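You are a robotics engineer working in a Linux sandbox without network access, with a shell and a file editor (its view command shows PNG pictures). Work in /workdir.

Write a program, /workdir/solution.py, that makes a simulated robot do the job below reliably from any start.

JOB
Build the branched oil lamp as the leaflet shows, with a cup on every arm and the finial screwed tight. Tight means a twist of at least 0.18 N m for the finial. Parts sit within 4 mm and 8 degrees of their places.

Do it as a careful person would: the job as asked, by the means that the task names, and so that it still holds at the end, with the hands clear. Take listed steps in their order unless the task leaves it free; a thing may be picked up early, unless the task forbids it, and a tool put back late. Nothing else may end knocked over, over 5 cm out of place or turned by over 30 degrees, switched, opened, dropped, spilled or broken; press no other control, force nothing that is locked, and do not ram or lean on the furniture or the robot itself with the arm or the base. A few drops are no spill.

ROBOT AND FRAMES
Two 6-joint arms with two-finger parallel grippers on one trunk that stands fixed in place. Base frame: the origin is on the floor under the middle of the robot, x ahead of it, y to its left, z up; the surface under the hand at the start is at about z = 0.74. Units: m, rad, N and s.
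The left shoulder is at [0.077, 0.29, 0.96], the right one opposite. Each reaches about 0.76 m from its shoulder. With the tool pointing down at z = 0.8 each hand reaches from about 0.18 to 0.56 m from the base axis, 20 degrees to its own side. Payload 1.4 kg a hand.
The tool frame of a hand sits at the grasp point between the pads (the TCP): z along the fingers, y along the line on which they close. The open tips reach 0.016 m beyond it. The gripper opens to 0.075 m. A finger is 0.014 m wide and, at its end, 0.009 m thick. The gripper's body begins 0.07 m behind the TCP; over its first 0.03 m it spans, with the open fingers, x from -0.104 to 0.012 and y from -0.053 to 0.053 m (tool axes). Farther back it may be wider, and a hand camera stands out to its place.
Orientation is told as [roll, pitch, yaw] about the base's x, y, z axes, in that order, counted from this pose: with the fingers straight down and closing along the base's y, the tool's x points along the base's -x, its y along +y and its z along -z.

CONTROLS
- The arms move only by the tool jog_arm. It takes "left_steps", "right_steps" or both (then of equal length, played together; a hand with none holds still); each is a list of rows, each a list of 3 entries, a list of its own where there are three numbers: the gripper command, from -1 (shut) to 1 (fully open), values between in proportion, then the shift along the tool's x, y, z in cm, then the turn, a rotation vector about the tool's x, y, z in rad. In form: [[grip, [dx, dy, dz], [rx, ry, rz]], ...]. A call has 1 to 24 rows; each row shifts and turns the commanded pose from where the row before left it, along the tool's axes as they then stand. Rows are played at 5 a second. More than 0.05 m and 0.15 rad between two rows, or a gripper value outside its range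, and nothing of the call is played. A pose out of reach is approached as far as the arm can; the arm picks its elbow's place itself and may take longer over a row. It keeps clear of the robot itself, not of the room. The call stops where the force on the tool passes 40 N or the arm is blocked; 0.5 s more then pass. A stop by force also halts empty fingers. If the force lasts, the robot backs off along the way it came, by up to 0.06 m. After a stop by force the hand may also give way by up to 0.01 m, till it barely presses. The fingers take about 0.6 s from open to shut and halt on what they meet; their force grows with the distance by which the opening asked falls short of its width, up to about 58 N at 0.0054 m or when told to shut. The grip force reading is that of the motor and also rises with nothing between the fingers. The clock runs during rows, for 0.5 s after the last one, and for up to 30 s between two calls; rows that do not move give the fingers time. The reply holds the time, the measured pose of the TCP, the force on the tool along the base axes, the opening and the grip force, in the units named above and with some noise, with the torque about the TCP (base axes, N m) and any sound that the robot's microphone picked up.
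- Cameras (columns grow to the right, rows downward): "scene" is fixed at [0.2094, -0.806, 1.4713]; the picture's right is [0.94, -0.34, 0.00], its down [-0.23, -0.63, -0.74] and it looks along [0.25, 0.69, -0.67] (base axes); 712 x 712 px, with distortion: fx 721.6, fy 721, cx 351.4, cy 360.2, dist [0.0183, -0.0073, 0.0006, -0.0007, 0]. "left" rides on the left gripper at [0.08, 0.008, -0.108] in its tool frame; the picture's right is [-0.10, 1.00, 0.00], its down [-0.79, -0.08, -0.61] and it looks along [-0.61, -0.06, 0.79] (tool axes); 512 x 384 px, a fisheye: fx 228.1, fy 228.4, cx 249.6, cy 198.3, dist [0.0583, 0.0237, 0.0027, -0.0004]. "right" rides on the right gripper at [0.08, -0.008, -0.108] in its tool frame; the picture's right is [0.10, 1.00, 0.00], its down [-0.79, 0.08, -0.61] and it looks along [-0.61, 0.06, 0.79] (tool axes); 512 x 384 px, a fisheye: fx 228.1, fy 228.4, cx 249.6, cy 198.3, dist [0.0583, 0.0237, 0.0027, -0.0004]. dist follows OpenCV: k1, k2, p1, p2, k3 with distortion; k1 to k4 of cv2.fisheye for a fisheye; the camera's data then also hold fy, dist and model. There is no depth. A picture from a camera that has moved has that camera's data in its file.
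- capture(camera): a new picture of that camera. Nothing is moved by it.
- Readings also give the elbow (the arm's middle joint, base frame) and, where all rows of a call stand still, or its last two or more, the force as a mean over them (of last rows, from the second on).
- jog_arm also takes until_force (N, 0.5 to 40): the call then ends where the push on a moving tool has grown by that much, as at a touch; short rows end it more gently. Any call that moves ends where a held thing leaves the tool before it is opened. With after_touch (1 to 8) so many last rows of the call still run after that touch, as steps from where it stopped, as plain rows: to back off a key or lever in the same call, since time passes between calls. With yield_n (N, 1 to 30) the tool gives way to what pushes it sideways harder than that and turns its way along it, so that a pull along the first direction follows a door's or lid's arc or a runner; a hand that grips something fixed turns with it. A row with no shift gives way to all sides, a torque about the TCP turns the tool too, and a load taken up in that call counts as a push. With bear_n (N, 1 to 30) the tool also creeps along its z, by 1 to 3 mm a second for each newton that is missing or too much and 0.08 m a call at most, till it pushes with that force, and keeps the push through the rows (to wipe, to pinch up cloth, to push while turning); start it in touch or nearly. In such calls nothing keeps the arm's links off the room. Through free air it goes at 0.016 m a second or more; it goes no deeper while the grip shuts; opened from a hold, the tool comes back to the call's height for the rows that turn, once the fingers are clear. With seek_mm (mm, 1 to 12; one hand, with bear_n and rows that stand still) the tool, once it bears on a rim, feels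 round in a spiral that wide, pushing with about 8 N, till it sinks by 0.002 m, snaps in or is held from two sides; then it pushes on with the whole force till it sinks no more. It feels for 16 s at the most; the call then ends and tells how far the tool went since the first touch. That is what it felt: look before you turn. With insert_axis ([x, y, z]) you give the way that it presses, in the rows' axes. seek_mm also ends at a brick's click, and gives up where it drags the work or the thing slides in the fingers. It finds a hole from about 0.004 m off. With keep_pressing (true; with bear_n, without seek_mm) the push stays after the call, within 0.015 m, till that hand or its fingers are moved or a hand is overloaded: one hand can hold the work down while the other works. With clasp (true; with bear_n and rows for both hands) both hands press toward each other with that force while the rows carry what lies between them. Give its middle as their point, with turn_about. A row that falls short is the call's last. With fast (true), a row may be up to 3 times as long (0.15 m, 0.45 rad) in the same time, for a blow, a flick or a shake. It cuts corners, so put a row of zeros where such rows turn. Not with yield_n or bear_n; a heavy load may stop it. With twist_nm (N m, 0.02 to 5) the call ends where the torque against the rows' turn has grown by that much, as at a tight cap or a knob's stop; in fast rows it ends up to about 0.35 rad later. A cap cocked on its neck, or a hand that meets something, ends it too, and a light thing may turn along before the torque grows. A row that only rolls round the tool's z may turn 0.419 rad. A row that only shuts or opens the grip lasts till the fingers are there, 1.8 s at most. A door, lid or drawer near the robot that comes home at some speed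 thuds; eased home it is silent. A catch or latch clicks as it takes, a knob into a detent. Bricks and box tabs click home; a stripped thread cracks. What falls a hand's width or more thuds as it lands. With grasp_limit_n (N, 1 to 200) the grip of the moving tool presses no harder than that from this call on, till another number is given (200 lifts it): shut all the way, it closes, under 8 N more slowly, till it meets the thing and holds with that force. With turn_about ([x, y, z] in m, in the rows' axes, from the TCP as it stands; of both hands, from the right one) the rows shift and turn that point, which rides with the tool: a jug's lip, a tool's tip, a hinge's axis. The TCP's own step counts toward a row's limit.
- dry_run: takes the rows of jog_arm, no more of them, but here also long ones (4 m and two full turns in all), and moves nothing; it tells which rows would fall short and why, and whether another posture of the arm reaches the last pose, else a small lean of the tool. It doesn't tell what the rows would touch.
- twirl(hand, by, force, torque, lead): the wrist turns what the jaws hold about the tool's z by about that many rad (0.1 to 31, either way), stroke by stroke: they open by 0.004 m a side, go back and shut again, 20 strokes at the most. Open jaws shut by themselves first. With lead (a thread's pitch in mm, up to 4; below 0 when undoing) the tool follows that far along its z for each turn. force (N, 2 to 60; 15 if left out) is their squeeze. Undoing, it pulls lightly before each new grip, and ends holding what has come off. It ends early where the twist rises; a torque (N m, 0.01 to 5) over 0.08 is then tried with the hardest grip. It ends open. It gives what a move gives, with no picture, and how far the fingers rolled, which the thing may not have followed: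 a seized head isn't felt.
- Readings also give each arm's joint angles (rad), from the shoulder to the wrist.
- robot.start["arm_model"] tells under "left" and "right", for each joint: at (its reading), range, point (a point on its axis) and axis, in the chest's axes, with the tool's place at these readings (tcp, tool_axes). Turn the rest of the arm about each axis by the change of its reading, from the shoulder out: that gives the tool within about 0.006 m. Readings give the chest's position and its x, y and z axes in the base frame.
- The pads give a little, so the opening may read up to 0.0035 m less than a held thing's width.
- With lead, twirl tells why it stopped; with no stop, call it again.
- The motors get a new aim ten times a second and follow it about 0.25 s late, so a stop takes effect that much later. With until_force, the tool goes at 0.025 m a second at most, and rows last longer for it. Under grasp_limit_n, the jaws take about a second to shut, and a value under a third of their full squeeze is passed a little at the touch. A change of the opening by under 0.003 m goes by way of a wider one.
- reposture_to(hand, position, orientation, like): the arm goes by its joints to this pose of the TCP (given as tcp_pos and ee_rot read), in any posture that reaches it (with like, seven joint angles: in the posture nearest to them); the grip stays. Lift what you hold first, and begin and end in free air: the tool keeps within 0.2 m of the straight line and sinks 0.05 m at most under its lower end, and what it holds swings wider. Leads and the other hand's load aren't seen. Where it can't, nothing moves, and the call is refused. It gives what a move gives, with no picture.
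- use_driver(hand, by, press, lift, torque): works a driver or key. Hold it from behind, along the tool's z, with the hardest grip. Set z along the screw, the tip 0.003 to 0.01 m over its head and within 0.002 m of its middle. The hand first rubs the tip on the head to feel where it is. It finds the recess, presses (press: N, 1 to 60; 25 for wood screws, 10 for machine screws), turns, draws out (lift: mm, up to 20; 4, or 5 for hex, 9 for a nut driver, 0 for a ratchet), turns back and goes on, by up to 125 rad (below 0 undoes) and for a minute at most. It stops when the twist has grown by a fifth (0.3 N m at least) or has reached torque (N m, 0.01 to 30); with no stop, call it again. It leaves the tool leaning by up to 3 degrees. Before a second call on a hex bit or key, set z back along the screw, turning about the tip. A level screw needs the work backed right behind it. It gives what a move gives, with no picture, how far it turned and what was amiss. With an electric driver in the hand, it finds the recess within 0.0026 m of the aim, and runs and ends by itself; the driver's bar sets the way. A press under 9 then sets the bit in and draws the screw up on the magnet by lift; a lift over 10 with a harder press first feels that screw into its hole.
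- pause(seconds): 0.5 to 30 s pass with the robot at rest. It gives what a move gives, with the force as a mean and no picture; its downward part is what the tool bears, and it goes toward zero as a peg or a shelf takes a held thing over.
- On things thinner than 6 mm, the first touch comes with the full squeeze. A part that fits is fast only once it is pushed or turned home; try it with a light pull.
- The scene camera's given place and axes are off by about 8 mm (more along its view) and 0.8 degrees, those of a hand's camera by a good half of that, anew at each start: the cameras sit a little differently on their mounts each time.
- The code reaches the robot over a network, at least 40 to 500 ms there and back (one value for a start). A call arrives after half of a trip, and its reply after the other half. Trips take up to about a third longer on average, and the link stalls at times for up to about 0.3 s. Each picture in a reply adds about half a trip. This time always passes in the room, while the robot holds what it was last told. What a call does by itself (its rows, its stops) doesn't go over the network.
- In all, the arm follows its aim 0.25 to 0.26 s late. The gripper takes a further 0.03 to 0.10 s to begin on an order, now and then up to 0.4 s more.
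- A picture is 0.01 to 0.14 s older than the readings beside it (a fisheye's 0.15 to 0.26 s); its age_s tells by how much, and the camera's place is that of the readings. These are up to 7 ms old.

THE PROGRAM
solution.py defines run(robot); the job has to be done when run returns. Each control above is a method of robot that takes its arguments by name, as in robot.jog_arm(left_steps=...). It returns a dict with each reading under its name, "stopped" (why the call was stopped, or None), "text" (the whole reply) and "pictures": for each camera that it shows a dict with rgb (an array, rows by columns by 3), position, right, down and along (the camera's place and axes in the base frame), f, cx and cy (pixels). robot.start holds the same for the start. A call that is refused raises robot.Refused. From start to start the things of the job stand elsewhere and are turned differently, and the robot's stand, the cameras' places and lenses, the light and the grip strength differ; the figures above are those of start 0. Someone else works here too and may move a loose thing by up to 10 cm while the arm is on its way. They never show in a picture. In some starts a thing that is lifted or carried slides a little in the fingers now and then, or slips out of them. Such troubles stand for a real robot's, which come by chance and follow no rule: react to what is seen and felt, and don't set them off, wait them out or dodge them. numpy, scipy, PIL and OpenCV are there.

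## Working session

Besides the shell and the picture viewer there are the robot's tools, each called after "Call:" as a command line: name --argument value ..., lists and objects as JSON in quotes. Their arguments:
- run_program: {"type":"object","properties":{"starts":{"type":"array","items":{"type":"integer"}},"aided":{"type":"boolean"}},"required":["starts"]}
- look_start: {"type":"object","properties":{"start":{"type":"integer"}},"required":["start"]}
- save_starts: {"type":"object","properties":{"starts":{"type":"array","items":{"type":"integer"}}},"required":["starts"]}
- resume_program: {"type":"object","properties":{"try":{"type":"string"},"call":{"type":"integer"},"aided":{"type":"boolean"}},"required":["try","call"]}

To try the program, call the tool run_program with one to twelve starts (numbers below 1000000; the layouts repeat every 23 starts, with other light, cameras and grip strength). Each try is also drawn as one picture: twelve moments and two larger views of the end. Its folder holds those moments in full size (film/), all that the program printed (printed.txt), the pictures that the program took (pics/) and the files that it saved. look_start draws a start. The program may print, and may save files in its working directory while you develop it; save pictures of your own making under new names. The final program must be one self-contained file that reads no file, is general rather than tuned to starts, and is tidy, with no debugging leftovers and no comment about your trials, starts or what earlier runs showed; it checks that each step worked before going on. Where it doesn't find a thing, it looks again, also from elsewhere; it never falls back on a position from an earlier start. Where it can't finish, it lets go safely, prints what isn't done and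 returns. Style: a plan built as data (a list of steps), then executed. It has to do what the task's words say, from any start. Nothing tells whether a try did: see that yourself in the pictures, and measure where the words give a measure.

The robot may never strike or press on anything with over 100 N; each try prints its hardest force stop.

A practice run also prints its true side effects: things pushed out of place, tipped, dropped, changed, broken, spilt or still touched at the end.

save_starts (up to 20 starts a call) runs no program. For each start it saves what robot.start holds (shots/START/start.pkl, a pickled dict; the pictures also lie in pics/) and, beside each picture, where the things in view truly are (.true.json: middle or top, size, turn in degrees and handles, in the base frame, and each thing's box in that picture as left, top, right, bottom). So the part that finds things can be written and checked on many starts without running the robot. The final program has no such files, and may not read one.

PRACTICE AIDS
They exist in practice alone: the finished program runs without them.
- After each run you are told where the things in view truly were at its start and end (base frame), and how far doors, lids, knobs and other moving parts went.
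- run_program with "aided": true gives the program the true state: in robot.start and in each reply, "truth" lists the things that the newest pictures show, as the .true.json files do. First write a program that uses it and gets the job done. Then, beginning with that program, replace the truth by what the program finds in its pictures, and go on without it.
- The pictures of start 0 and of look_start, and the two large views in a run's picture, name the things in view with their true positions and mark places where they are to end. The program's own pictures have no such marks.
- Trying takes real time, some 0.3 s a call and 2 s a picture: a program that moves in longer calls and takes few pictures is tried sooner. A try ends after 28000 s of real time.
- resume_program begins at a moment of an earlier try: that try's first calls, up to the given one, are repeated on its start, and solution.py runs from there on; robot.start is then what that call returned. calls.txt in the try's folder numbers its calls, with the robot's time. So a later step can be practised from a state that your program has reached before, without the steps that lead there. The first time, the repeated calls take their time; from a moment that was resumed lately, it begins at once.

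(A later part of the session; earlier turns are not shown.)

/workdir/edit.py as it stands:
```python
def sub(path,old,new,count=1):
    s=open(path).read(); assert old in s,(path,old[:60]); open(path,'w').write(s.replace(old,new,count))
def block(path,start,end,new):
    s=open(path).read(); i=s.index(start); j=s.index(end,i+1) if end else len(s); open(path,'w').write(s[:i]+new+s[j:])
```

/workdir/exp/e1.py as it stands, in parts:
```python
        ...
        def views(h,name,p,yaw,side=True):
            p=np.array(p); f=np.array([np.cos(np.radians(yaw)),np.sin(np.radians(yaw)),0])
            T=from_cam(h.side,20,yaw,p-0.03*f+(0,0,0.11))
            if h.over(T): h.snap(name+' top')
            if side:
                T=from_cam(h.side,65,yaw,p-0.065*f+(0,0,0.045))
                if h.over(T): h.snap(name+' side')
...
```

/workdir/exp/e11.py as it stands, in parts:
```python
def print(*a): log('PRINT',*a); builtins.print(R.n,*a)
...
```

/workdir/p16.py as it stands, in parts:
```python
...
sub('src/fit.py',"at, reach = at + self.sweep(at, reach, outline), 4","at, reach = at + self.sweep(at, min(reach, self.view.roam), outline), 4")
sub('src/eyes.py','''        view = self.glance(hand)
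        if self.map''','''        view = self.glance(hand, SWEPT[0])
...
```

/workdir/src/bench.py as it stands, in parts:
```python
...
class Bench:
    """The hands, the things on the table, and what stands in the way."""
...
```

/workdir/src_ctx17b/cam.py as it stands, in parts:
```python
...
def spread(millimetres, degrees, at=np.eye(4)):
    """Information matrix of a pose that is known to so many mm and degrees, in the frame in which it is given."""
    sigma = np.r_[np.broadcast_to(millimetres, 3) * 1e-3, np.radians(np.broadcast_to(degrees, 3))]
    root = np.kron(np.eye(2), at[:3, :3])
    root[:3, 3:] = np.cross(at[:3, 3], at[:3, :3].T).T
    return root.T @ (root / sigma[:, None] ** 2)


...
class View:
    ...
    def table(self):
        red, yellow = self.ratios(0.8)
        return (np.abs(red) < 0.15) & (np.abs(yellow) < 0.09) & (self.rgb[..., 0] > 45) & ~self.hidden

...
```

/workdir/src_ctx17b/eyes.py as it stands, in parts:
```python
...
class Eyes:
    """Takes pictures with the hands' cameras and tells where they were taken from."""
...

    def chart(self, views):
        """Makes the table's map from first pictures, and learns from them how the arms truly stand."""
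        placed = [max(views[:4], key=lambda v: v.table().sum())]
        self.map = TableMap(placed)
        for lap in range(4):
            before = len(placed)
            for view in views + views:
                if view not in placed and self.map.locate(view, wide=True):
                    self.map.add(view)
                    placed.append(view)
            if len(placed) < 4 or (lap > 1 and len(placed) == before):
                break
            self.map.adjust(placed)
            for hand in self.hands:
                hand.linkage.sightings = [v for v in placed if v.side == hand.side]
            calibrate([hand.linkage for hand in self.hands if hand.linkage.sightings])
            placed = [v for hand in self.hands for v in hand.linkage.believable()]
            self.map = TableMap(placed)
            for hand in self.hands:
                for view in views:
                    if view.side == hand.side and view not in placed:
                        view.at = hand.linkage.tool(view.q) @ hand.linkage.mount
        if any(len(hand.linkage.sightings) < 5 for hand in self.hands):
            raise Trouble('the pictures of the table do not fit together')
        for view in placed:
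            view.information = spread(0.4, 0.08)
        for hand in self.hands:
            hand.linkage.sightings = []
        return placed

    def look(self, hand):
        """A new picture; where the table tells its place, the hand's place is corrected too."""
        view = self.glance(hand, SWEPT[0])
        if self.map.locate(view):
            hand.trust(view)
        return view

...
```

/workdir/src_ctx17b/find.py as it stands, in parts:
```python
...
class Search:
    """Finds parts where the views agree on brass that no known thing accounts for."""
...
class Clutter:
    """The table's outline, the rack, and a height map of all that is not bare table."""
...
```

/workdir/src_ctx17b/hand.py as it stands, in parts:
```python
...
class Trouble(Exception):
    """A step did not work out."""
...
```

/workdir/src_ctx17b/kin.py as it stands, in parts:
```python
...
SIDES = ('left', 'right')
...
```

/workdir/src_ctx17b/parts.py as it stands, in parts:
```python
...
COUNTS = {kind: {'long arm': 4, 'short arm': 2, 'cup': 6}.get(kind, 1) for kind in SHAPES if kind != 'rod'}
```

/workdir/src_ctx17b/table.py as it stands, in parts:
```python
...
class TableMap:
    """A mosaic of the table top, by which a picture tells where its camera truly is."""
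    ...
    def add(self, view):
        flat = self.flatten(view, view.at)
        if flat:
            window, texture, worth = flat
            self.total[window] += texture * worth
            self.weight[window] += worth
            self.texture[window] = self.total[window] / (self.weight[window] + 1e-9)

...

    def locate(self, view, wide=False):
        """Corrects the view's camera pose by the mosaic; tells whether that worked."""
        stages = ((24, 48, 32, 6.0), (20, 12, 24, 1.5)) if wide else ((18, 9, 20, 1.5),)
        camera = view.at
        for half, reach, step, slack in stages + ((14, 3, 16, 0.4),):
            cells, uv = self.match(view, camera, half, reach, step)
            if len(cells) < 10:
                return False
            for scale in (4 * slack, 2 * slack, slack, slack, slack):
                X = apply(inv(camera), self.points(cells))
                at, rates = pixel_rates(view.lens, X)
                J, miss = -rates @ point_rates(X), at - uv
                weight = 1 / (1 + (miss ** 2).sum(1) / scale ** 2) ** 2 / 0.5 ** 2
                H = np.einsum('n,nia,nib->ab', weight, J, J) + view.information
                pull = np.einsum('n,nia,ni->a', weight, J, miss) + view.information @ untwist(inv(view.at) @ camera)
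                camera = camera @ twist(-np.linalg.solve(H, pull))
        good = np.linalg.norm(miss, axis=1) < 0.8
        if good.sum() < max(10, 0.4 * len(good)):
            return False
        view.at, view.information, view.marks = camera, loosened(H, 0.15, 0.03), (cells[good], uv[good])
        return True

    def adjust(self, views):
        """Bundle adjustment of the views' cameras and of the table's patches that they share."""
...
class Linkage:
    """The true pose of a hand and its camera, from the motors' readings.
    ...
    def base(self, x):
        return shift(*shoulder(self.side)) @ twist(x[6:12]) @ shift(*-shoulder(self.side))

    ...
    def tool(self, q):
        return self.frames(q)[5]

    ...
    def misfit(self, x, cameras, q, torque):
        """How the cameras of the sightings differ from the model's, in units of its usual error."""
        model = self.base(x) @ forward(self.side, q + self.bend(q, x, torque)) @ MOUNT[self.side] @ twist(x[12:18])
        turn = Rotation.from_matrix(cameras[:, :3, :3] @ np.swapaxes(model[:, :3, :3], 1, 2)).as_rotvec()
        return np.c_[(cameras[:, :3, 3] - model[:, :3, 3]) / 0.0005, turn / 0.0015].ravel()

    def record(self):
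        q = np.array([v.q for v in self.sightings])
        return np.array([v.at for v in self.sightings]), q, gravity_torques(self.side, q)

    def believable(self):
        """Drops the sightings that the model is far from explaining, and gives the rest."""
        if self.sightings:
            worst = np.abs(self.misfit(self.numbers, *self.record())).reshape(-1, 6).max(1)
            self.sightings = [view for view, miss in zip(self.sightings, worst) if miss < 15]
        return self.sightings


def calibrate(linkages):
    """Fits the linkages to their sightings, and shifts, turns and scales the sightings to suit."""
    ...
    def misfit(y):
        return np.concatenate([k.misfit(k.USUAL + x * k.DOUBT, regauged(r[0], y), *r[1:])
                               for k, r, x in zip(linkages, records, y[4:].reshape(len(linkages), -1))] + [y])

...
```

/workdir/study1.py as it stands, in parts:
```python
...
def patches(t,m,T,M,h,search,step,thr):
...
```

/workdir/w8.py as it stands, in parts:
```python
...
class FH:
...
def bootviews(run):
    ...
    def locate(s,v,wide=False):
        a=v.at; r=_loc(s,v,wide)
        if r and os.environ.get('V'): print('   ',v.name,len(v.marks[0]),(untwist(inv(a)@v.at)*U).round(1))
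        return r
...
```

```bash
cd /workdir && cat > p25.py <<'E'
from edit import *
block('src/eyes.py','    def chart(self, views):','    def look(self','''    def chart(self, views):
        """Makes the table's map from first pictures, and learns from them how the arms truly stand.

        The map grows from one picture. It is warped while the arms are not known, so it is then begun once more."""
        placed = []
        for lap in range(5):
            placed = placed if lap > 1 else [max(views[:4], key=lambda v: v.table().sum())]
            self.map, before = TableMap(placed), len(placed)
            for view in views:
                if view not in placed:
                    linkage = self.hands[SIDES.index(view.side)].linkage
                    view.at, view.information = linkage.tool(view.q) @ linkage.mount, spread(15, 3)
            for least in (40, 40, 20, 10):
                for view in views:
                    if view not in placed and self.map.locate(view, True, least):
                        self.map.add(view)
                        placed.append(view)
            if len(placed) < 4 or (lap > 2 and len(placed) == before):
                break
            self.map.adjust(placed)
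            for hand in self.hands:
                hand.linkage.sightings = [v for v in placed if v.side == hand.side]
            calibrate([hand.linkage for hand in self.hands if hand.linkage.sightings])
            placed = [v for hand in self.hands for v in hand.linkage.believable()]
        if any(len(hand.linkage.sightings) < 5 for hand in self.hands):
            self.map = None
            raise Trouble('the pictures of the table do not fit together')
        self.map = TableMap(placed)
        for view in placed:
            view.information = spread(0.4, 0.08)
        for hand in self.hands:
            hand.linkage.sightings = []
        return placed

''')
sub('src/table.py','''def locate(self, view, wide=False):
        """Corrects the view's camera pose by the mosaic; tells whether that worked."""''','''def locate(self, view, wide=False, least=10):
        """Corrects the view's camera pose by the mosaic; tells whether that worked, with at least so many patches."""''')
sub('src/table.py','if len(cells) < 10:','if len(cells) < least:')
sub('src/table.py','max(10, 0.4 * len(good))','max(least, 0.4 * len(good))')
E
python3 p25.py; cat > w9.py <<'E'
exec(open('/workdir/w8.py').read().split("if __name__")[0])
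for run in sys.argv[1:]:
    t=time.process_time(); views,H=bootviews(run); E=Eyes(None,list(H.values()))
    placed=E.chart(views); t1=time.process_time()-t
    z=np.array([((h.linkage.numbers-Linkage.USUAL)/Linkage.DOUBT)[:18] for h in H.values()]); mf=[]
    for h in H.values():
        L=h.linkage; L.sightings=[v for v in placed if v.side==h.side]; mf.append(np.abs(L.misfit(L.numbers,*L.record())).max())
    C=Clutter(placed,H['left'].linkage.base(H['left'].linkage.numbers)); F=Search(placed,[],C).run(Bench.LOW,Bench.HIGH,COUNTS)
    ls=sorted((round(float(f.likeness),2),f.kind) for f in F)
    print(run[-3:],len(placed),'z %.1f misfit %.1f'%(np.abs(z).max(),max(mf)),'found',len(F),'mean %.2f'%np.mean([l for l,_ in ls]),'foot',[l for l,k in ls if k=='foot'],ls[:2],'%.0f+%.0f s'%(t1,time.process_time()-t-t1),flush=True)
E
grep -n "src\|MODS" dev.py | head -5; export OMP_NUM_THREADS=1; (python3 w9.py 031_start134 028_start88 031_start118 031_start124 031_start125 031_start128 031_start131 > v/a.txt 2>&1) & (python3 w9.py 031_start133 031_start136 030_start95 030_start102 030_start103 030_start105 030_start106 > v/b.txt 2>&1); wait; cat v/a.txt v/b.txt | cut -c1-170; grep -h "search 2[0-9] found" runs/02[89]*/log.txt runs/03*/log.txt | sed 's/found.*missing//' | tr '\n' ';'
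```

```text
3:for f in os.environ.get('MODS','head kin cam table shape fit body hand parts find eyes grasp bench plan skills job').split():
4:    exec(compile(open(f'/workdir/src/{f}.py').read(),f'/workdir/src/{f}.py','exec'))
134 24 z 2.2 misfit 4.6 found 20 mean 0.84 foot [0.63] [(0.63, 'foot'), (0.75, 'dish')] 9+13 s
t88 24 z 2.3 misfit 4.9 found 19 mean 0.79 foot [0.58] [(0.58, 'foot'), (0.65, 'long arm')] 9+14 s
118 24 z 3.8 misfit 3.8 found 20 mean 0.83 foot [0.66] [(0.66, 'foot'), (0.69, 'short arm')] 8+13 s
124 24 z 1.7 misfit 5.8 found 20 mean 0.79 foot [0.59] [(0.59, 'foot'), (0.65, 'long arm')] 9+13 s
125 24 z 1.9 misfit 4.1 found 20 mean 0.80 foot [0.58] [(0.58, 'foot'), (0.61, 'long arm')] 9+14 s
128 24 z 2.5 misfit 6.1 found 19 mean 0.77 foot [] [(0.65, 'long arm'), (0.68, 'dish')] 9+13 s
131 24 z 1.6 misfit 4.7 found 20 mean 0.82 foot [0.67] [(0.67, 'foot'), (0.68, 'dish')] 8+12 s
133 24 z 2.3 misfit 4.4 found 20 mean 0.81 foot [0.71] [(0.69, 'long arm'), (0.7, 'short arm')] 9+13 s
136 24 z 1.7 misfit 4.2 found 20 mean 0.83 foot [0.69] [(0.67, 'long arm'), (0.68, 'long arm')] 9+13 s
t95 24 z 3.5 misfit 4.7 found 20 mean 0.81 foot [0.59] [(0.59, 'foot'), (0.63, 'short arm')] 9+14 s
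102 24 z 2.0 misfit 3.7 found 20 mean 0.81 foot [0.64] [(0.62, 'long arm'), (0.64, 'foot')] 9+14 s
103 24 z 3.1 misfit 4.9 found 20 mean 0.83 foot [0.62] [(0.62, 'foot'), (0.73, 'dish')] 9+15 s
105 24 z 3.0 misfit 3.5 found 20 mean 0.80 foot [0.68] [(0.68, 'foot'), (0.69, 'dish')] 9+14 s
106 24 z 2.2 misfit 4.5 found 20 mean 0.79 foot [0.67] [(0.67, 'foot'), (0.67, 'long arm')] 9+12 s
55|116  search 24  {};56|114  search 24  {};56|118  search 24  {};55|118  search 24  {};56|118  search 24  {};55|137  search 24  {'long arm': 1};55|125  search 24  {};55|116  search 21  {};55|116  search 24  {};55|117  search 24  {};51|104  search 24  {'foot': 1};55|117  search 24  {};55|114  search 24  {};55|118  search 24  {};55|109  search 24  {};55|113  search 24  {};55|133  search 24  {};55|139  search 24  {};55|116  search 24  {};55|134  search 24  {};55|116  search 24  {};55|115  search 24  {};55|127  search 24  {};55|125  search 24  {};55|143  search 24  {};55|132  search 24  {};55|122  search 24  {};55|123  search 24  {};55|109  search 24  {};55|112  search 24  {};51|85  search 24  {'foot': 1, 'long arm': 3, 'short arm': 1, 'cup': 3};55|129  search 24  {};
```

```bash
cd /workdir; ls; wc -l src/*.py
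```

```text
build.sh
ck.py
crops.py
dev.py
dim.py
ds
e1.py
edit.py
exp
final.sh
fits.py
held.py
lg.py
lg.sh
mk.sh
mkbench.py
mkds.py
mock.py
mock2.py
mock3.py
mockall.sh
mont.py
ms.sh
ov.py
ovs.py
p16.py
p17.py
p18.py
p19.py
p20.py
p21.py
p22.py
p23.py
p24.py
p25.py
picks.py
pics
replay.py
runs
s10.py
s11.py
s12.py
s13.py
s14.py
s15.py
s7.py
s8.py
s9.py
sdbg.py
shots
solution.py
src
src_ctx10
src_ctx11
src_ctx12
src_ctx14
src_ctx16a
src_ctx17a
src_ctx17b
src_ctx4
src_ctx7
src_ctx8
srv.sh
start0
study1.py
study2.py
study3.py
study4.py
study5.py
study6.py
t1.py
t10.py
t11.py
t12.py
t13.py
t14.py
t15.py
t16.py
t17.py
t18.py
t19.py
t2.py
t20.py
t21.py
t22.py
t23.py
t24.py
t3.py
t4.py
t5.py
t6.py
t7.py
t8.py
t9.py
tdet.py
u1.py
u10.py
u11.py
u12.py
u13.py
u14.py
u15.py
u16.py
u17.py
u18.py
u19.py
u2.py
u20.py
u21.py
u22.py
u23.py
u24.py
u25.py
u26.py
u27.py
u28.py
u29.py
u3.py
u30.py
u31.py
u32.py
u33.py
u34.py
u35.py
u36.py
u4.py
u5.py
u6.py
u7.py
u8.py
u9.py
v
vw.py
w1.py
w2.py
w3.py
w4.py
w5.py
w6.py
w7.py
w8.py
w9.py
why.py
   238 src/bench.py
    82 src/body.py
   140 src/cam.py
   100 src/eyes.py
   369 src/find.py
   145 src/fit.py
   121 src/grasp.py
   232 src/hand.py
    12 src/head.py
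   209 src/job.py
   146 src/kin.py
    59 src/parts.py
   405 src/plan.py
   166 src/shape.py
   462 src/skills.py
   219 src/table.py
  3105 total
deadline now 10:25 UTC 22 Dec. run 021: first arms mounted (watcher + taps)
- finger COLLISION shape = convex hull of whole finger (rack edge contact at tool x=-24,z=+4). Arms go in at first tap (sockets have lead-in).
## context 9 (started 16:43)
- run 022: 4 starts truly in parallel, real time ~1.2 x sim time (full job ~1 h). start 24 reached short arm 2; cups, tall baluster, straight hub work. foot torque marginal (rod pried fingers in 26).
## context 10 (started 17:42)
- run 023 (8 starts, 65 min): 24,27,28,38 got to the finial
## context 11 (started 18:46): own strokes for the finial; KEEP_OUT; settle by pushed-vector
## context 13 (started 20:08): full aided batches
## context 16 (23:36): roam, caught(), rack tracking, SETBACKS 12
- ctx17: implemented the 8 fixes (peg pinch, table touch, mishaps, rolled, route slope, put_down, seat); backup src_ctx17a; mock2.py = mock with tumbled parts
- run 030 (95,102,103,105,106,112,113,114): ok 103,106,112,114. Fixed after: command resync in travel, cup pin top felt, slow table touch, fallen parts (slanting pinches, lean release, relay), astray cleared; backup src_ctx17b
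```

```bash
cd /workdir; cat src/find.py
```

```text
# ---------------------------------------------------------------- finding parts in pictures

class Thing(Guess):
    """A part of the lamp. Its pose counts from its host: the part it sits on, a hand's camera, or else the room."""

    def __init__(self, kind, at):
        super().__init__(at, spread(5, 12))
        self.kind, self.shape, self.likeness = kind, SHAPES[kind], 0.0
        self.host, self.guests, self.seat, self.doubt = None, [], None, spread(2, 3)
        rise = self.middle[2] - self.shape.middle[2] - TABLE
        self.standing = 'arm' not in kind and at[2, 2] > 0.9 and abs(rise) < 0.007
        if self.standing:
            self.at = pose(swing(at[:3, 2], EZ) @ at[:3, :3], self.middle - (self.shape.middle[2] + rise) * EZ)
            self.information = spread((5, 5, 0.3), (0.2, 0.2, 15))

    def put(self, host, place, doubt):
        """Gives the thing a new host, and a doubt that each later fit of its pose begins with."""
        if self.host:
            self.host.guests.remove(self)
        self.host, self.at, self.doubt = host, inv(host.place) @ place if host else place, doubt
        if host:
            host.guests.append(self)

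    def lay(self, place):
        """Puts the thing on the table, where later fits may shift and turn it, but hardly lift or tilt it."""
        if 'baluster' in self.kind and place[:3, 2] @ (0.96 * EZ - place[:3, 3]) < 0:
            place = place @ pose(spin(0, np.pi), 2 * self.shape.middle)     # its ends are alike: the nearer is its top
        if 'arm' not in self.kind and place[2, 2] > 0.999:
            self.put(None, place, spread((2, 2, 0.2), (0.1, 0.1, 3 if 'hub' in self.kind else 0.7)))
        else:
            self.put(None, place, spread((3, 3, 0.4), (1.5, 1.5, 6), moved(place, -apply(place, self.shape.middle))))

    @property
    def place(self):
        return self.host.place @ self.at if self.host else self.at

    @property
    def fallen(self):
        return 'arm' not in self.kind and self.place[2, 2] < 0.9

    @property
    def chain(self):
        return (self.host.chain if self.host else []) + [(self, False)]

    @property
    def family(self):
        return [self] + [thing for guest in self.guests for thing in guest.family]

    @property
    def middle(self):
        return apply(self.place, self.shape.middle)

    @property
    def solid(self):
        return self.shape, self.place


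def lattice(low, high, size):
    return np.stack(np.meshgrid(*(np.arange(a, b, size, dtype=np.float32) for a, b in zip(low, high)), indexing='ij'), -1)


def in_the_way(solids, view, target, radius):
    """Those of the solids that may hide, or be hidden by, a ball about the target."""
    eye = view.at[:3, 3]
    rays = np.array([apply(at, shape.middle) for shape, at in solids] + [target]) - eye
    size = np.arcsin(np.minimum(np.r_[[shape.radius for shape, _ in solids], radius] / np.linalg.norm(rays, axis=1), 1))
    apart = np.arccos(np.clip(unit(rays) @ unit(rays[-1]), -1, 1))
    return [solid for solid, near in zip(solids, apart < size + size[-1]) if near]


def silhouette(view, shape, at):
    """A window of the picture about the shape, and the pixels in it that the shape covers."""
    uv, size = view.pixels(apply(at, shape.skin)), (view.lens.width, view.lens.height)
    (left, top), (right, bottom) = np.clip([uv.min(0) - 6, uv.max(0) + 7], 0, size).astype(int)
    window, back = np.s_[top:bottom, left:right], inv(at) @ view.at
    rays, covered = view.lens.grid[window], np.zeros((bottom - top, right - left), np.uint8)
    if covered.size:
        cv2.fillConvexPoly(covered, cv2.convexHull((uv - (left, top)).round().astype(np.int32)), 1)
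        covered = cv2.dilate(covered, np.ones((3, 3), np.uint8))
        covered[covered > 0] = shape.hides(apply(back, 2 * rays[covered > 0]), back[:3, 3])
    return window, covered


def widened(image, pixels):
    return cv2.dilate(image, cv2.getStructuringElement(cv2.MORPH_ELLIPSE, (2 * pixels + 1,) * 2))


def showing(views, thing, most=7):
    """Those of the views that show a thing best."""
    points = apply(thing.place, thing.shape.probes[0])
    worth = np.array([v.sample(v.clear, points).mean() ** 2 / np.linalg.norm(v.at[:3, 3] - thing.middle) for v in views])
    return [views[k] for k in np.argsort(-worth)[:most] if worth[k] > 1.2]


def sightings_of(thing, views, solids, fixed=False):
    """Sightings whose fit leaves the views where they are; if fixed, also the thing's hosts."""
    chain = [(Guess(thing.host.place, spread(0.3, 0.1)), False), (thing, False)] if fixed and thing.host else thing.chain
    return [Sighting(v, thing.shape, chain[-1:] if v is thing.chain[0][0] else [(Guess(v.at, v.information), True)] + chain,
                     in_the_way(solids, v, thing.middle, thing.shape.radius), thing.kind != 'rod') for v in views]


def likeness(sightings, taken=None):
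    """How well fitted sightings show their shape: new brass inside its outline, none round it, and its edges."""
    inside, around, edges = np.zeros((3, 2))
    for s in sightings:
        if s.count:
            T, lens = s.relative(), s.view.lens
            at, across = lens.project(apply(T, s.shape.edges[s.index[s.rim], 0])), s.across[s.rim]
            size = lens.f[0] / np.linalg.norm(apply(T, s.shape.middle))
            inner, outer = at - max(0.0022 * size, 1.2) * across, at + max(0.003 * size, 3) * across
            weight = s.share[s.rim] * ~s.shape.hides(apply(inv(T), 2 * lens.rays(outer)), inv(T)[:3, 3], 0.001)
            free = [1 - sample(taken[s.view], uv) if taken else 1 for uv in (inner, outer)]
            inside += (weight * free[0]) @ sample(s.view.evidence, inner), (weight * (1 + free[0]) / 2).sum()
            around += (weight * free[1]) @ np.maximum(sample(s.view.evidence, outer), 0), (weight * free[1]).sum()
            edges += s.support * s.share.sum(), s.share.sum()
    inside, around, edges = (total / (weight + 3) for total, weight in (inside, around, edges))
    return ((1 + inside) / 2 - around) * np.sqrt(edges)


class Search:
    """Finds parts where the views agree on brass that no known thing accounts for."""
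    CELL, LIKELY = 0.0025, 0.43

    def __init__(self, views, known, clutter):
        self.views, self.clutter, self.solids = views, clutter, clutter.screens + [clutter.top]
        self.rng = np.random.default_rng(len(views))
        self.taken = {view: np.zeros(view.hidden.shape, np.uint8) for view in views}
        for solid in known:
            self.account(*solid)

    def account(self, shape, at):
        self.solids.append((shape, at))
        for view in self.views:
            window, covered = silhouette(view, shape, at)
            if covered.size:
                self.taken[view][window] |= widened(covered, 2)

    def agreement(self, points, slack):
        """From zero to one: how well the views agree on new brass at the points, give or take some pixels."""
        against, support, shades = np.zeros(len(points)), np.zeros(len(points)), []
        possible = self.clutter.possible(points)
        for shape, at in self.clutter.screens + [self.clutter.top]:
            depth, top = shape.depth(apply(inv(at), points)), apply(at, shape.skin)[:, 2].max()
            shades.append((shape, inv(at), (depth < 0.04 + 0.5 * (top - TABLE)) & (points[:, 2] < top)))
            possible &= depth > -0.004
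        alive = np.nonzero(possible)[0]
        for view in self.views:
            uv = view.pixels(points[alive])
            seen = sample(widened(view.evidence, slack) if slack else view.evidence, uv)
            weight = np.minimum(0.15 / ((points[alive] - view.at[:3, 3]) ** 2).sum(1), 1) ** 1.5
            for shape, back, shaded in shades:
                close = np.nonzero(shaded[alive])[0]
                weight[close[shape.hides(apply(back, points[alive[close]]), apply(back, view.at[:3, 3]))]] = 0
            against[alive] += weight * np.maximum(-seen, 0)
            support[alive] += np.sqrt(weight) * np.maximum(seen, 0) * (1 - sample(self.taken[view], uv))
            alive = alive[against[alive] < 3.5]
        return np.exp(-against * 5 / (support + 2.5)) * np.clip(support - 0.9, 0, 1)

    def lumps(self, grid):
        """The lumps of new brass on a coarse grid: the corner and the finer cells' agreement of each."""
        layers = np.array_split(grid, 1 + grid.size // 200000, 2)
        coarse = np.dstack([self.agreement(layer.reshape(-1, 3), 2).reshape(layer.shape[:3]) for layer in layers])
        labels = ndimage.label(coarse > 0.4, np.ones((3, 3, 3)))[0]
        for k, box in enumerate(ndimage.find_objects(labels)):
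            if (labels[box] == k + 1).sum() > 12:
                mine = ndimage.binary_dilation(np.pad(labels[box] == k + 1, 2), np.ones((3, 3, 3)))
                mine, corner = np.kron(mine, np.ones((2, 2, 2), bool)), grid[box][0, 0, 0] - 4.5 * self.CELL
                cells = np.zeros(mine.shape, np.float32)
                cells[mine] = self.agreement(corner + np.argwhere(mine) * self.CELL, 0)
                if (cells > 0.5).sum() > 60:
                    yield corner, cells

    def match(self, kind, posture, corner, cells):
        """How well a part in some posture fits a lump at best, and in which pose."""
        shape, rng, full = SHAPES[kind], self.rng, np.argwhere(cells > 0.5) * self.CELL + corner
        inner, outer = shape.probes
        probes = (np.vstack([inner, outer]) - shape.middle).astype(np.float32) / self.CELL
        weights = np.r_[np.full(len(inner), 1 / len(inner)), np.full(len(outer), -0.6 / len(outer))].astype(np.float32)

        def worth(R, p):
            at = (R.reshape(-1, 3).astype(np.float32) @ probes.T).reshape(len(R), 3, -1)
            at += ((p - corner) / self.CELL + 0.5)[..., None]
            return cells.ravel()[np.ravel_multi_index(at.astype(int).transpose(1, 0, 2), cells.shape, mode='clip')] @ weights

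        standing = posture == 'usual' and 'arm' not in kind
        downs = [-EZ] if standing or posture in ('racked', 'leaning') else shape.rests[:2 if posture == 'usual' else None]
        n = 300 if standing else int(30000 * shape.radius * min(len(downs) + 1, 5))
        rests, rest = np.array([swing(down, -EZ) for down in downs]), rng.integers(0, len(downs), n)
        lying = np.arange(n) < {'leaning': 0, 'tumbled': n // 2}.get(posture, n)
        lean = Rotation.from_rotvec(rng.normal(0, 0.25, (n, 3)) * ~lying[:, None]).as_matrix()
        R = lean @ spin(2, rng.uniform(0, 2 * np.pi, n)) @ rests[rest]
        p = full[rng.integers(0, len(full), n)] - (R @ probes[rng.integers(0, len(inner), n), :, None])[..., 0] * self.CELL
        p[lying, 2] = TABLE - (rests[:, 2] @ (shape.skin - shape.middle).T).min(1)[rest[lying]]
        p[:, 2] += (posture == 'racked') * (Clutter.RACK_HEIGHT - 0.0157)
        for size, kept in ((0.004, 40), (0.003, 25), (0.002, 12), (0.0015, 6), (0.001, 3)):
            best = np.argsort(-worth(R, p))[:kept // 3 if standing else kept]
            R, p, n = np.repeat(R[best], 20, 0), np.repeat(p[best], 20, 0), 20 * len(best)
            change = rng.normal(0, size, (n, 6)) * (np.arange(n) % 20 > 0)[:, None]
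            change[::1 if standing else 2, 2:5] = 0
            R, p = Rotation.from_rotvec(change[:, 3:] / shape.radius).as_matrix() @ R, p + change[:, :3]
        scores = worth(R, p)
        at = pose(R[scores.argmax()], p[scores.argmax()]) @ shift(*-shape.middle)
        covered = cKDTree(apply(at, shape.skin)[:, :2]).query(full[::1 + len(full) // 300, :2])[0] < 0.005
        return scores.max() + 0.5 * covered.mean(), at

    def fitted(self, kind, at):
        thing = Thing(kind, at)
        sightings = sightings_of(thing, showing(self.views, thing), self.solids)
        fit(sightings, (12,) + WIDE if kind in ('foot', 'dish') else WIDE[1:])
        thing.likeness = likeness(sightings, self.taken) - (0 if thing.standing or 'arm' in kind else 0.12)
        return thing

    def rolled(self, thing):
        """Fits of a round part that has been tipped about its middle, this way and that: its lump hardly tells how."""
        turns = [spin(2, yaw) @ spin(1, tilt) for tilt in np.radians((55, 80, 105, 130)) for yaw in np.arange(10) * np.pi / 5]
        fits = [self.fitted(thing.kind, pose(R, thing.middle - R @ thing.shape.middle)) for R in turns]
        return [self.fitted(thing.kind, each.at) for each in sorted(fits, key=lambda each: -each.likeness)[:3]]

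    def offers(self, corner, cells, kinds):
        """The things that a lump may be, fitted to the pictures."""
        full, things = corner + np.argwhere(cells > 0.5) * self.CELL, []
        kinds = [kind for kind in kinds if SHAPES[kind].radius < 0.9 * np.linalg.norm(np.ptp(full, axis=0))]
        racked = any((shape.depth(apply(inv(at), full - 0.01 * EZ)) < 0).sum() > 40 for shape, at in self.clutter.rack)
        for posture in ('racked', 'usual', 'leaning', 'tumbled')[not racked:]:
            if max((thing.likeness for thing in things), default=0) > 0.64:
                break
            matches = [(*self.match(kind, posture, corner, cells), kind) for kind in kinds
                       if posture == 'usual' or kind != 'foot' and (posture != 'racked' or 'arm' in kind)]
            matches.sort(key=lambda match: -match[0])
            for score, at, kind in matches[:3]:
                if score > max(0.45, matches[0][0] - 0.22):
                    things.append(self.fitted(kind, at))
                    if 0.15 < things[-1].likeness < 0.6:
                        things.append(self.fitted(kind, things[-1].at))
        best = max(things, key=lambda thing: thing.likeness, default=None)
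        if best and 0.25 < best.likeness < 0.64 and best.shape.radius < 0.04 and 'arm' not in best.kind:
            things += self.rolled(best)
        return things

    def run(self, low, high, wanted):
        """Finds up to the wanted numbers of each kind in a box of space, the likeliest things first."""
        wanted, found, offers = dict(wanted), [], []
        grids = [lattice(low, high, 2 * self.CELL)]
        while grids and any(wanted.values()):
            kinds = [kind for kind in wanted if wanted[kind]]
            for corner, cells in [lump for grid in grids for lump in self.lumps(grid)]:
                room = np.maximum(corner, low), np.minimum(corner + np.array(cells.shape) * self.CELL, high)
                offers += [(room, thing) for thing in self.offers(corner, cells, kinds)]
            grids, settled = [], set()
            for room, thing in sorted(offers, key=lambda offer: -offer[1].likeness):
                clash = any((other.shape.depth(apply(inv(other.at) @ thing.at, thing.shape.probes[0])) < 0).mean() > 0.08
                            for other in found if np.linalg.norm(other.middle - thing.middle) < 0.15)
                if id(room) not in settled and wanted[thing.kind] and thing.likeness > self.LIKELY and not clash:
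                    settled.add(id(room))
                    wanted[thing.kind] -= 1
                    found.append(thing)
                    self.account(*thing.solid)
                    grids.append(lattice(*room, 2 * self.CELL))
            offers = []
        return found


# ---------------------------------------------------------------- what else is on the table

def voted(views, images, points, reach=0.8):
    """In which share of the views within reach the points are marked, given an image of marks for each."""
    near = [v.sample(v.clear, points) * (np.linalg.norm(points - v.at[:3, 3], axis=-1) < reach) for v in views]
    return sum(view.sample(image, points) * w for view, image, w in zip(views, images, near)) / (sum(near) + 1e-6)


class Clutter:
    """The table's outline, the rack, and a height map of all that is not bare table."""
    CELL, CORNER, RACK_HEIGHT = 0.003, np.array([0.08, -0.96, TABLE]), 0.022

    def __init__(self, views, base):
        self.grid = lattice(self.CORNER, (1.04, 0.96, TABLE + 0.001), self.CELL)[:, :, 0]
        tables = [cv2.erode(view.table().astype(np.uint8), np.ones((3, 3), np.uint8)) for view in views]
        bare = voted(views, tables, self.grid)
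        broad, bare = ndimage.binary_opening(bare > 0.5, np.ones((11, 11))), bare > 0.05
        self.top = self.rectangle(ndimage.binary_dilation(broad & self.largest(bare), np.ones((5, 5))), -0.04, -0.001)
        self.bare, self.base, self.rack = bare & self.inside, base, []
        taken = ndimage.binary_opening(self.inside & ~bare & (self.grid[..., 0] > 0.24), np.ones((2, 2)))
        self.height, rising = np.zeros(bare.shape), taken.copy()
        for z in np.arange(0.01, 0.3, 0.01):
            self.height[rising] = z
            rising[rising] = voted(views, tables, self.grid[rising] + z * EZ) < 0.05
        pale = [((red < -0.25) & (yellow < 0.15)).astype(np.uint8) for red, yellow in (view.ratios(0.8) for view in views)]
        leaflet = self.largest(taken & ndimage.binary_closing(voted(views, pale, self.grid) > 0.5, np.ones((9, 9))))
        slope = np.cumsum(ndimage.binary_dilation(leaflet, np.ones((3, 15))), 0) * self.CELL * 1.9
        self.height = np.where(ndimage.binary_dilation(leaflet, np.ones((7, 3))), np.minimum(slope, 0.3), self.height)
        self.leaflet = ndimage.binary_dilation(leaflet, np.ones((3, 21)))
        self.find_rack(views)

    @property
    def inside(self):
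        return self.top[0].depth(apply(inv(self.top[1]), self.grid - 0.02 * EZ)) < -0.008

    @property
    def screens(self):
        """What may hide a part, besides other parts."""
        return self.rack + [(BEAM, self.base)]

    def find_rack(self, views):
        wood = [((view.ratios(0.8)[1] > 0.15) & (view.evidence < 0)).astype(np.uint8) for view in views]
        wood = ndimage.binary_closing(voted(views, wood, self.grid + self.RACK_HEIGHT * EZ, 0.6) > 0.5, np.ones((5, 5)))
        wood = self.largest(ndimage.binary_opening(wood & self.inside, np.ones((7, 7))))
        if wood.sum() * self.CELL ** 2 > 0.01:
            self.rack = [self.fit_rack(wood, views)]
            self.erase(*self.rack[0])

    def rack_gone(self, view):
        """Whether a picture shows bare table where the rack should be."""
        top = np.vstack([apply(at, shape.skin * (0.75, 0.75, 1)) for shape, at in self.rack] + [np.zeros((0, 3))])
        top = top[(top[:, 2] > TABLE + 0.02) & (np.linalg.norm(top - view.at[:3, 3], axis=1) < 0.35)]
        return view.sample(cv2.erode(view.table().astype(np.uint8), np.ones((9, 9), np.uint8)), top).sum() > 40

    @staticmethod
    def largest(mask):
        labels, n = ndimage.label(mask)
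        return labels == 1 + np.bincount(labels.ravel())[1:].argmax() if n else mask

    def rectangle(self, mask, low, high):
        """The box, between two heights over the table, that just covers a mask's cells."""
        middle, sides, angle = cv2.minAreaRect(self.grid[mask][:, :2].copy())
        shape = box(*(1000 * (np.array(sides) + self.CELL)), (1000 * low, 1000 * high), min(sides) / 25)
        return shape, pose(spin(2, np.radians(angle)), np.r_[middle, TABLE])

    def fit_rack(self, mask, views):
        """The rack as its edges show it; failing that, as its colour does."""
        rough, at = self.rectangle(mask, 0, self.RACK_HEIGHT)
        size = np.ptp(rough.skin, axis=0)
        shape, lengthwise = box(124, 250, (0, 1000 * self.RACK_HEIGHT), 0.005), pose(spin(2, np.pi / 2 * (size[0] > size[1])))
        for aside in (0, -0.012, 0.012):
            rack = Guess(at @ lengthwise @ shift(x=aside), spread((8, 8, 0.2), (0.1, 0.1, 4)))
            sightings = [Sighting(view, shape, [(Guess(view.at, view.information), True), (rack, False)], brass=False)
                         for view in views if np.linalg.norm(view.at[:3, 3] - at[:3, 3]) < 0.5]
            fit(sightings, (12,) + WIDE)
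            if borne_out(sightings) > 0.4:
                return shape, rack.at
        return rough, at

    def cells(self, points):
        cells = ((points - self.CORNER)[..., :2] / self.CELL).round().astype(np.int32)
        return np.clip(cells, 0, np.array(self.bare.shape) - 1)

    def possible(self, points):
        """Where a part can be: anywhere but in the leaflet, whose drawings look like brass."""
        return ~self.leaflet[tuple(self.cells(points).T)]

    def erase(self, shape, at):
        """Takes what a known thing accounts for out of the height map."""
        cells = self.cells(apply(at, shape.skin)).astype(np.int32)
        covered = cv2.fillConvexPoly(np.zeros(self.height.shape, np.uint8), cv2.convexHull(cells[:, ::-1].copy()), 1)
        self.height[(widened(covered, 3) > 0) & (self.height < 0.15)] = 0

    def update(self):
        """Renews the points on the height map, on the rack and on the wall behind the table."""
        back = self.grid[self.bare][:, 0].max()
        height = self.height * ndimage.binary_opening(self.height > 0, np.ones((4, 4)))
        doubtful = ndimage.binary_opening(height > 0, np.ones((9, 9))) & (self.grid[..., 0] > back - 0.16) & (height < 0.15)
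        height = np.maximum(height, 0.2 * ndimage.binary_dilation(doubtful, np.ones((9, 9))))
        height = ndimage.maximum_filter(height, 2)[::2, ::2]
        lowest, points = ndimage.minimum_filter(height, 3), [skin_of(self.rack)]
        for below in np.arange(0, 0.3, 0.008):
            side = (height > 0) & (height - below > lowest - 0.004)
            points.append(self.grid[::2, ::2][side] + np.outer(height[side] - below, EZ))
        self.points = np.vstack(points + [lattice((back, -0.9, TABLE), (back + 0.001, 0.9, 1.4), 0.03).reshape(-1, 3)])
```

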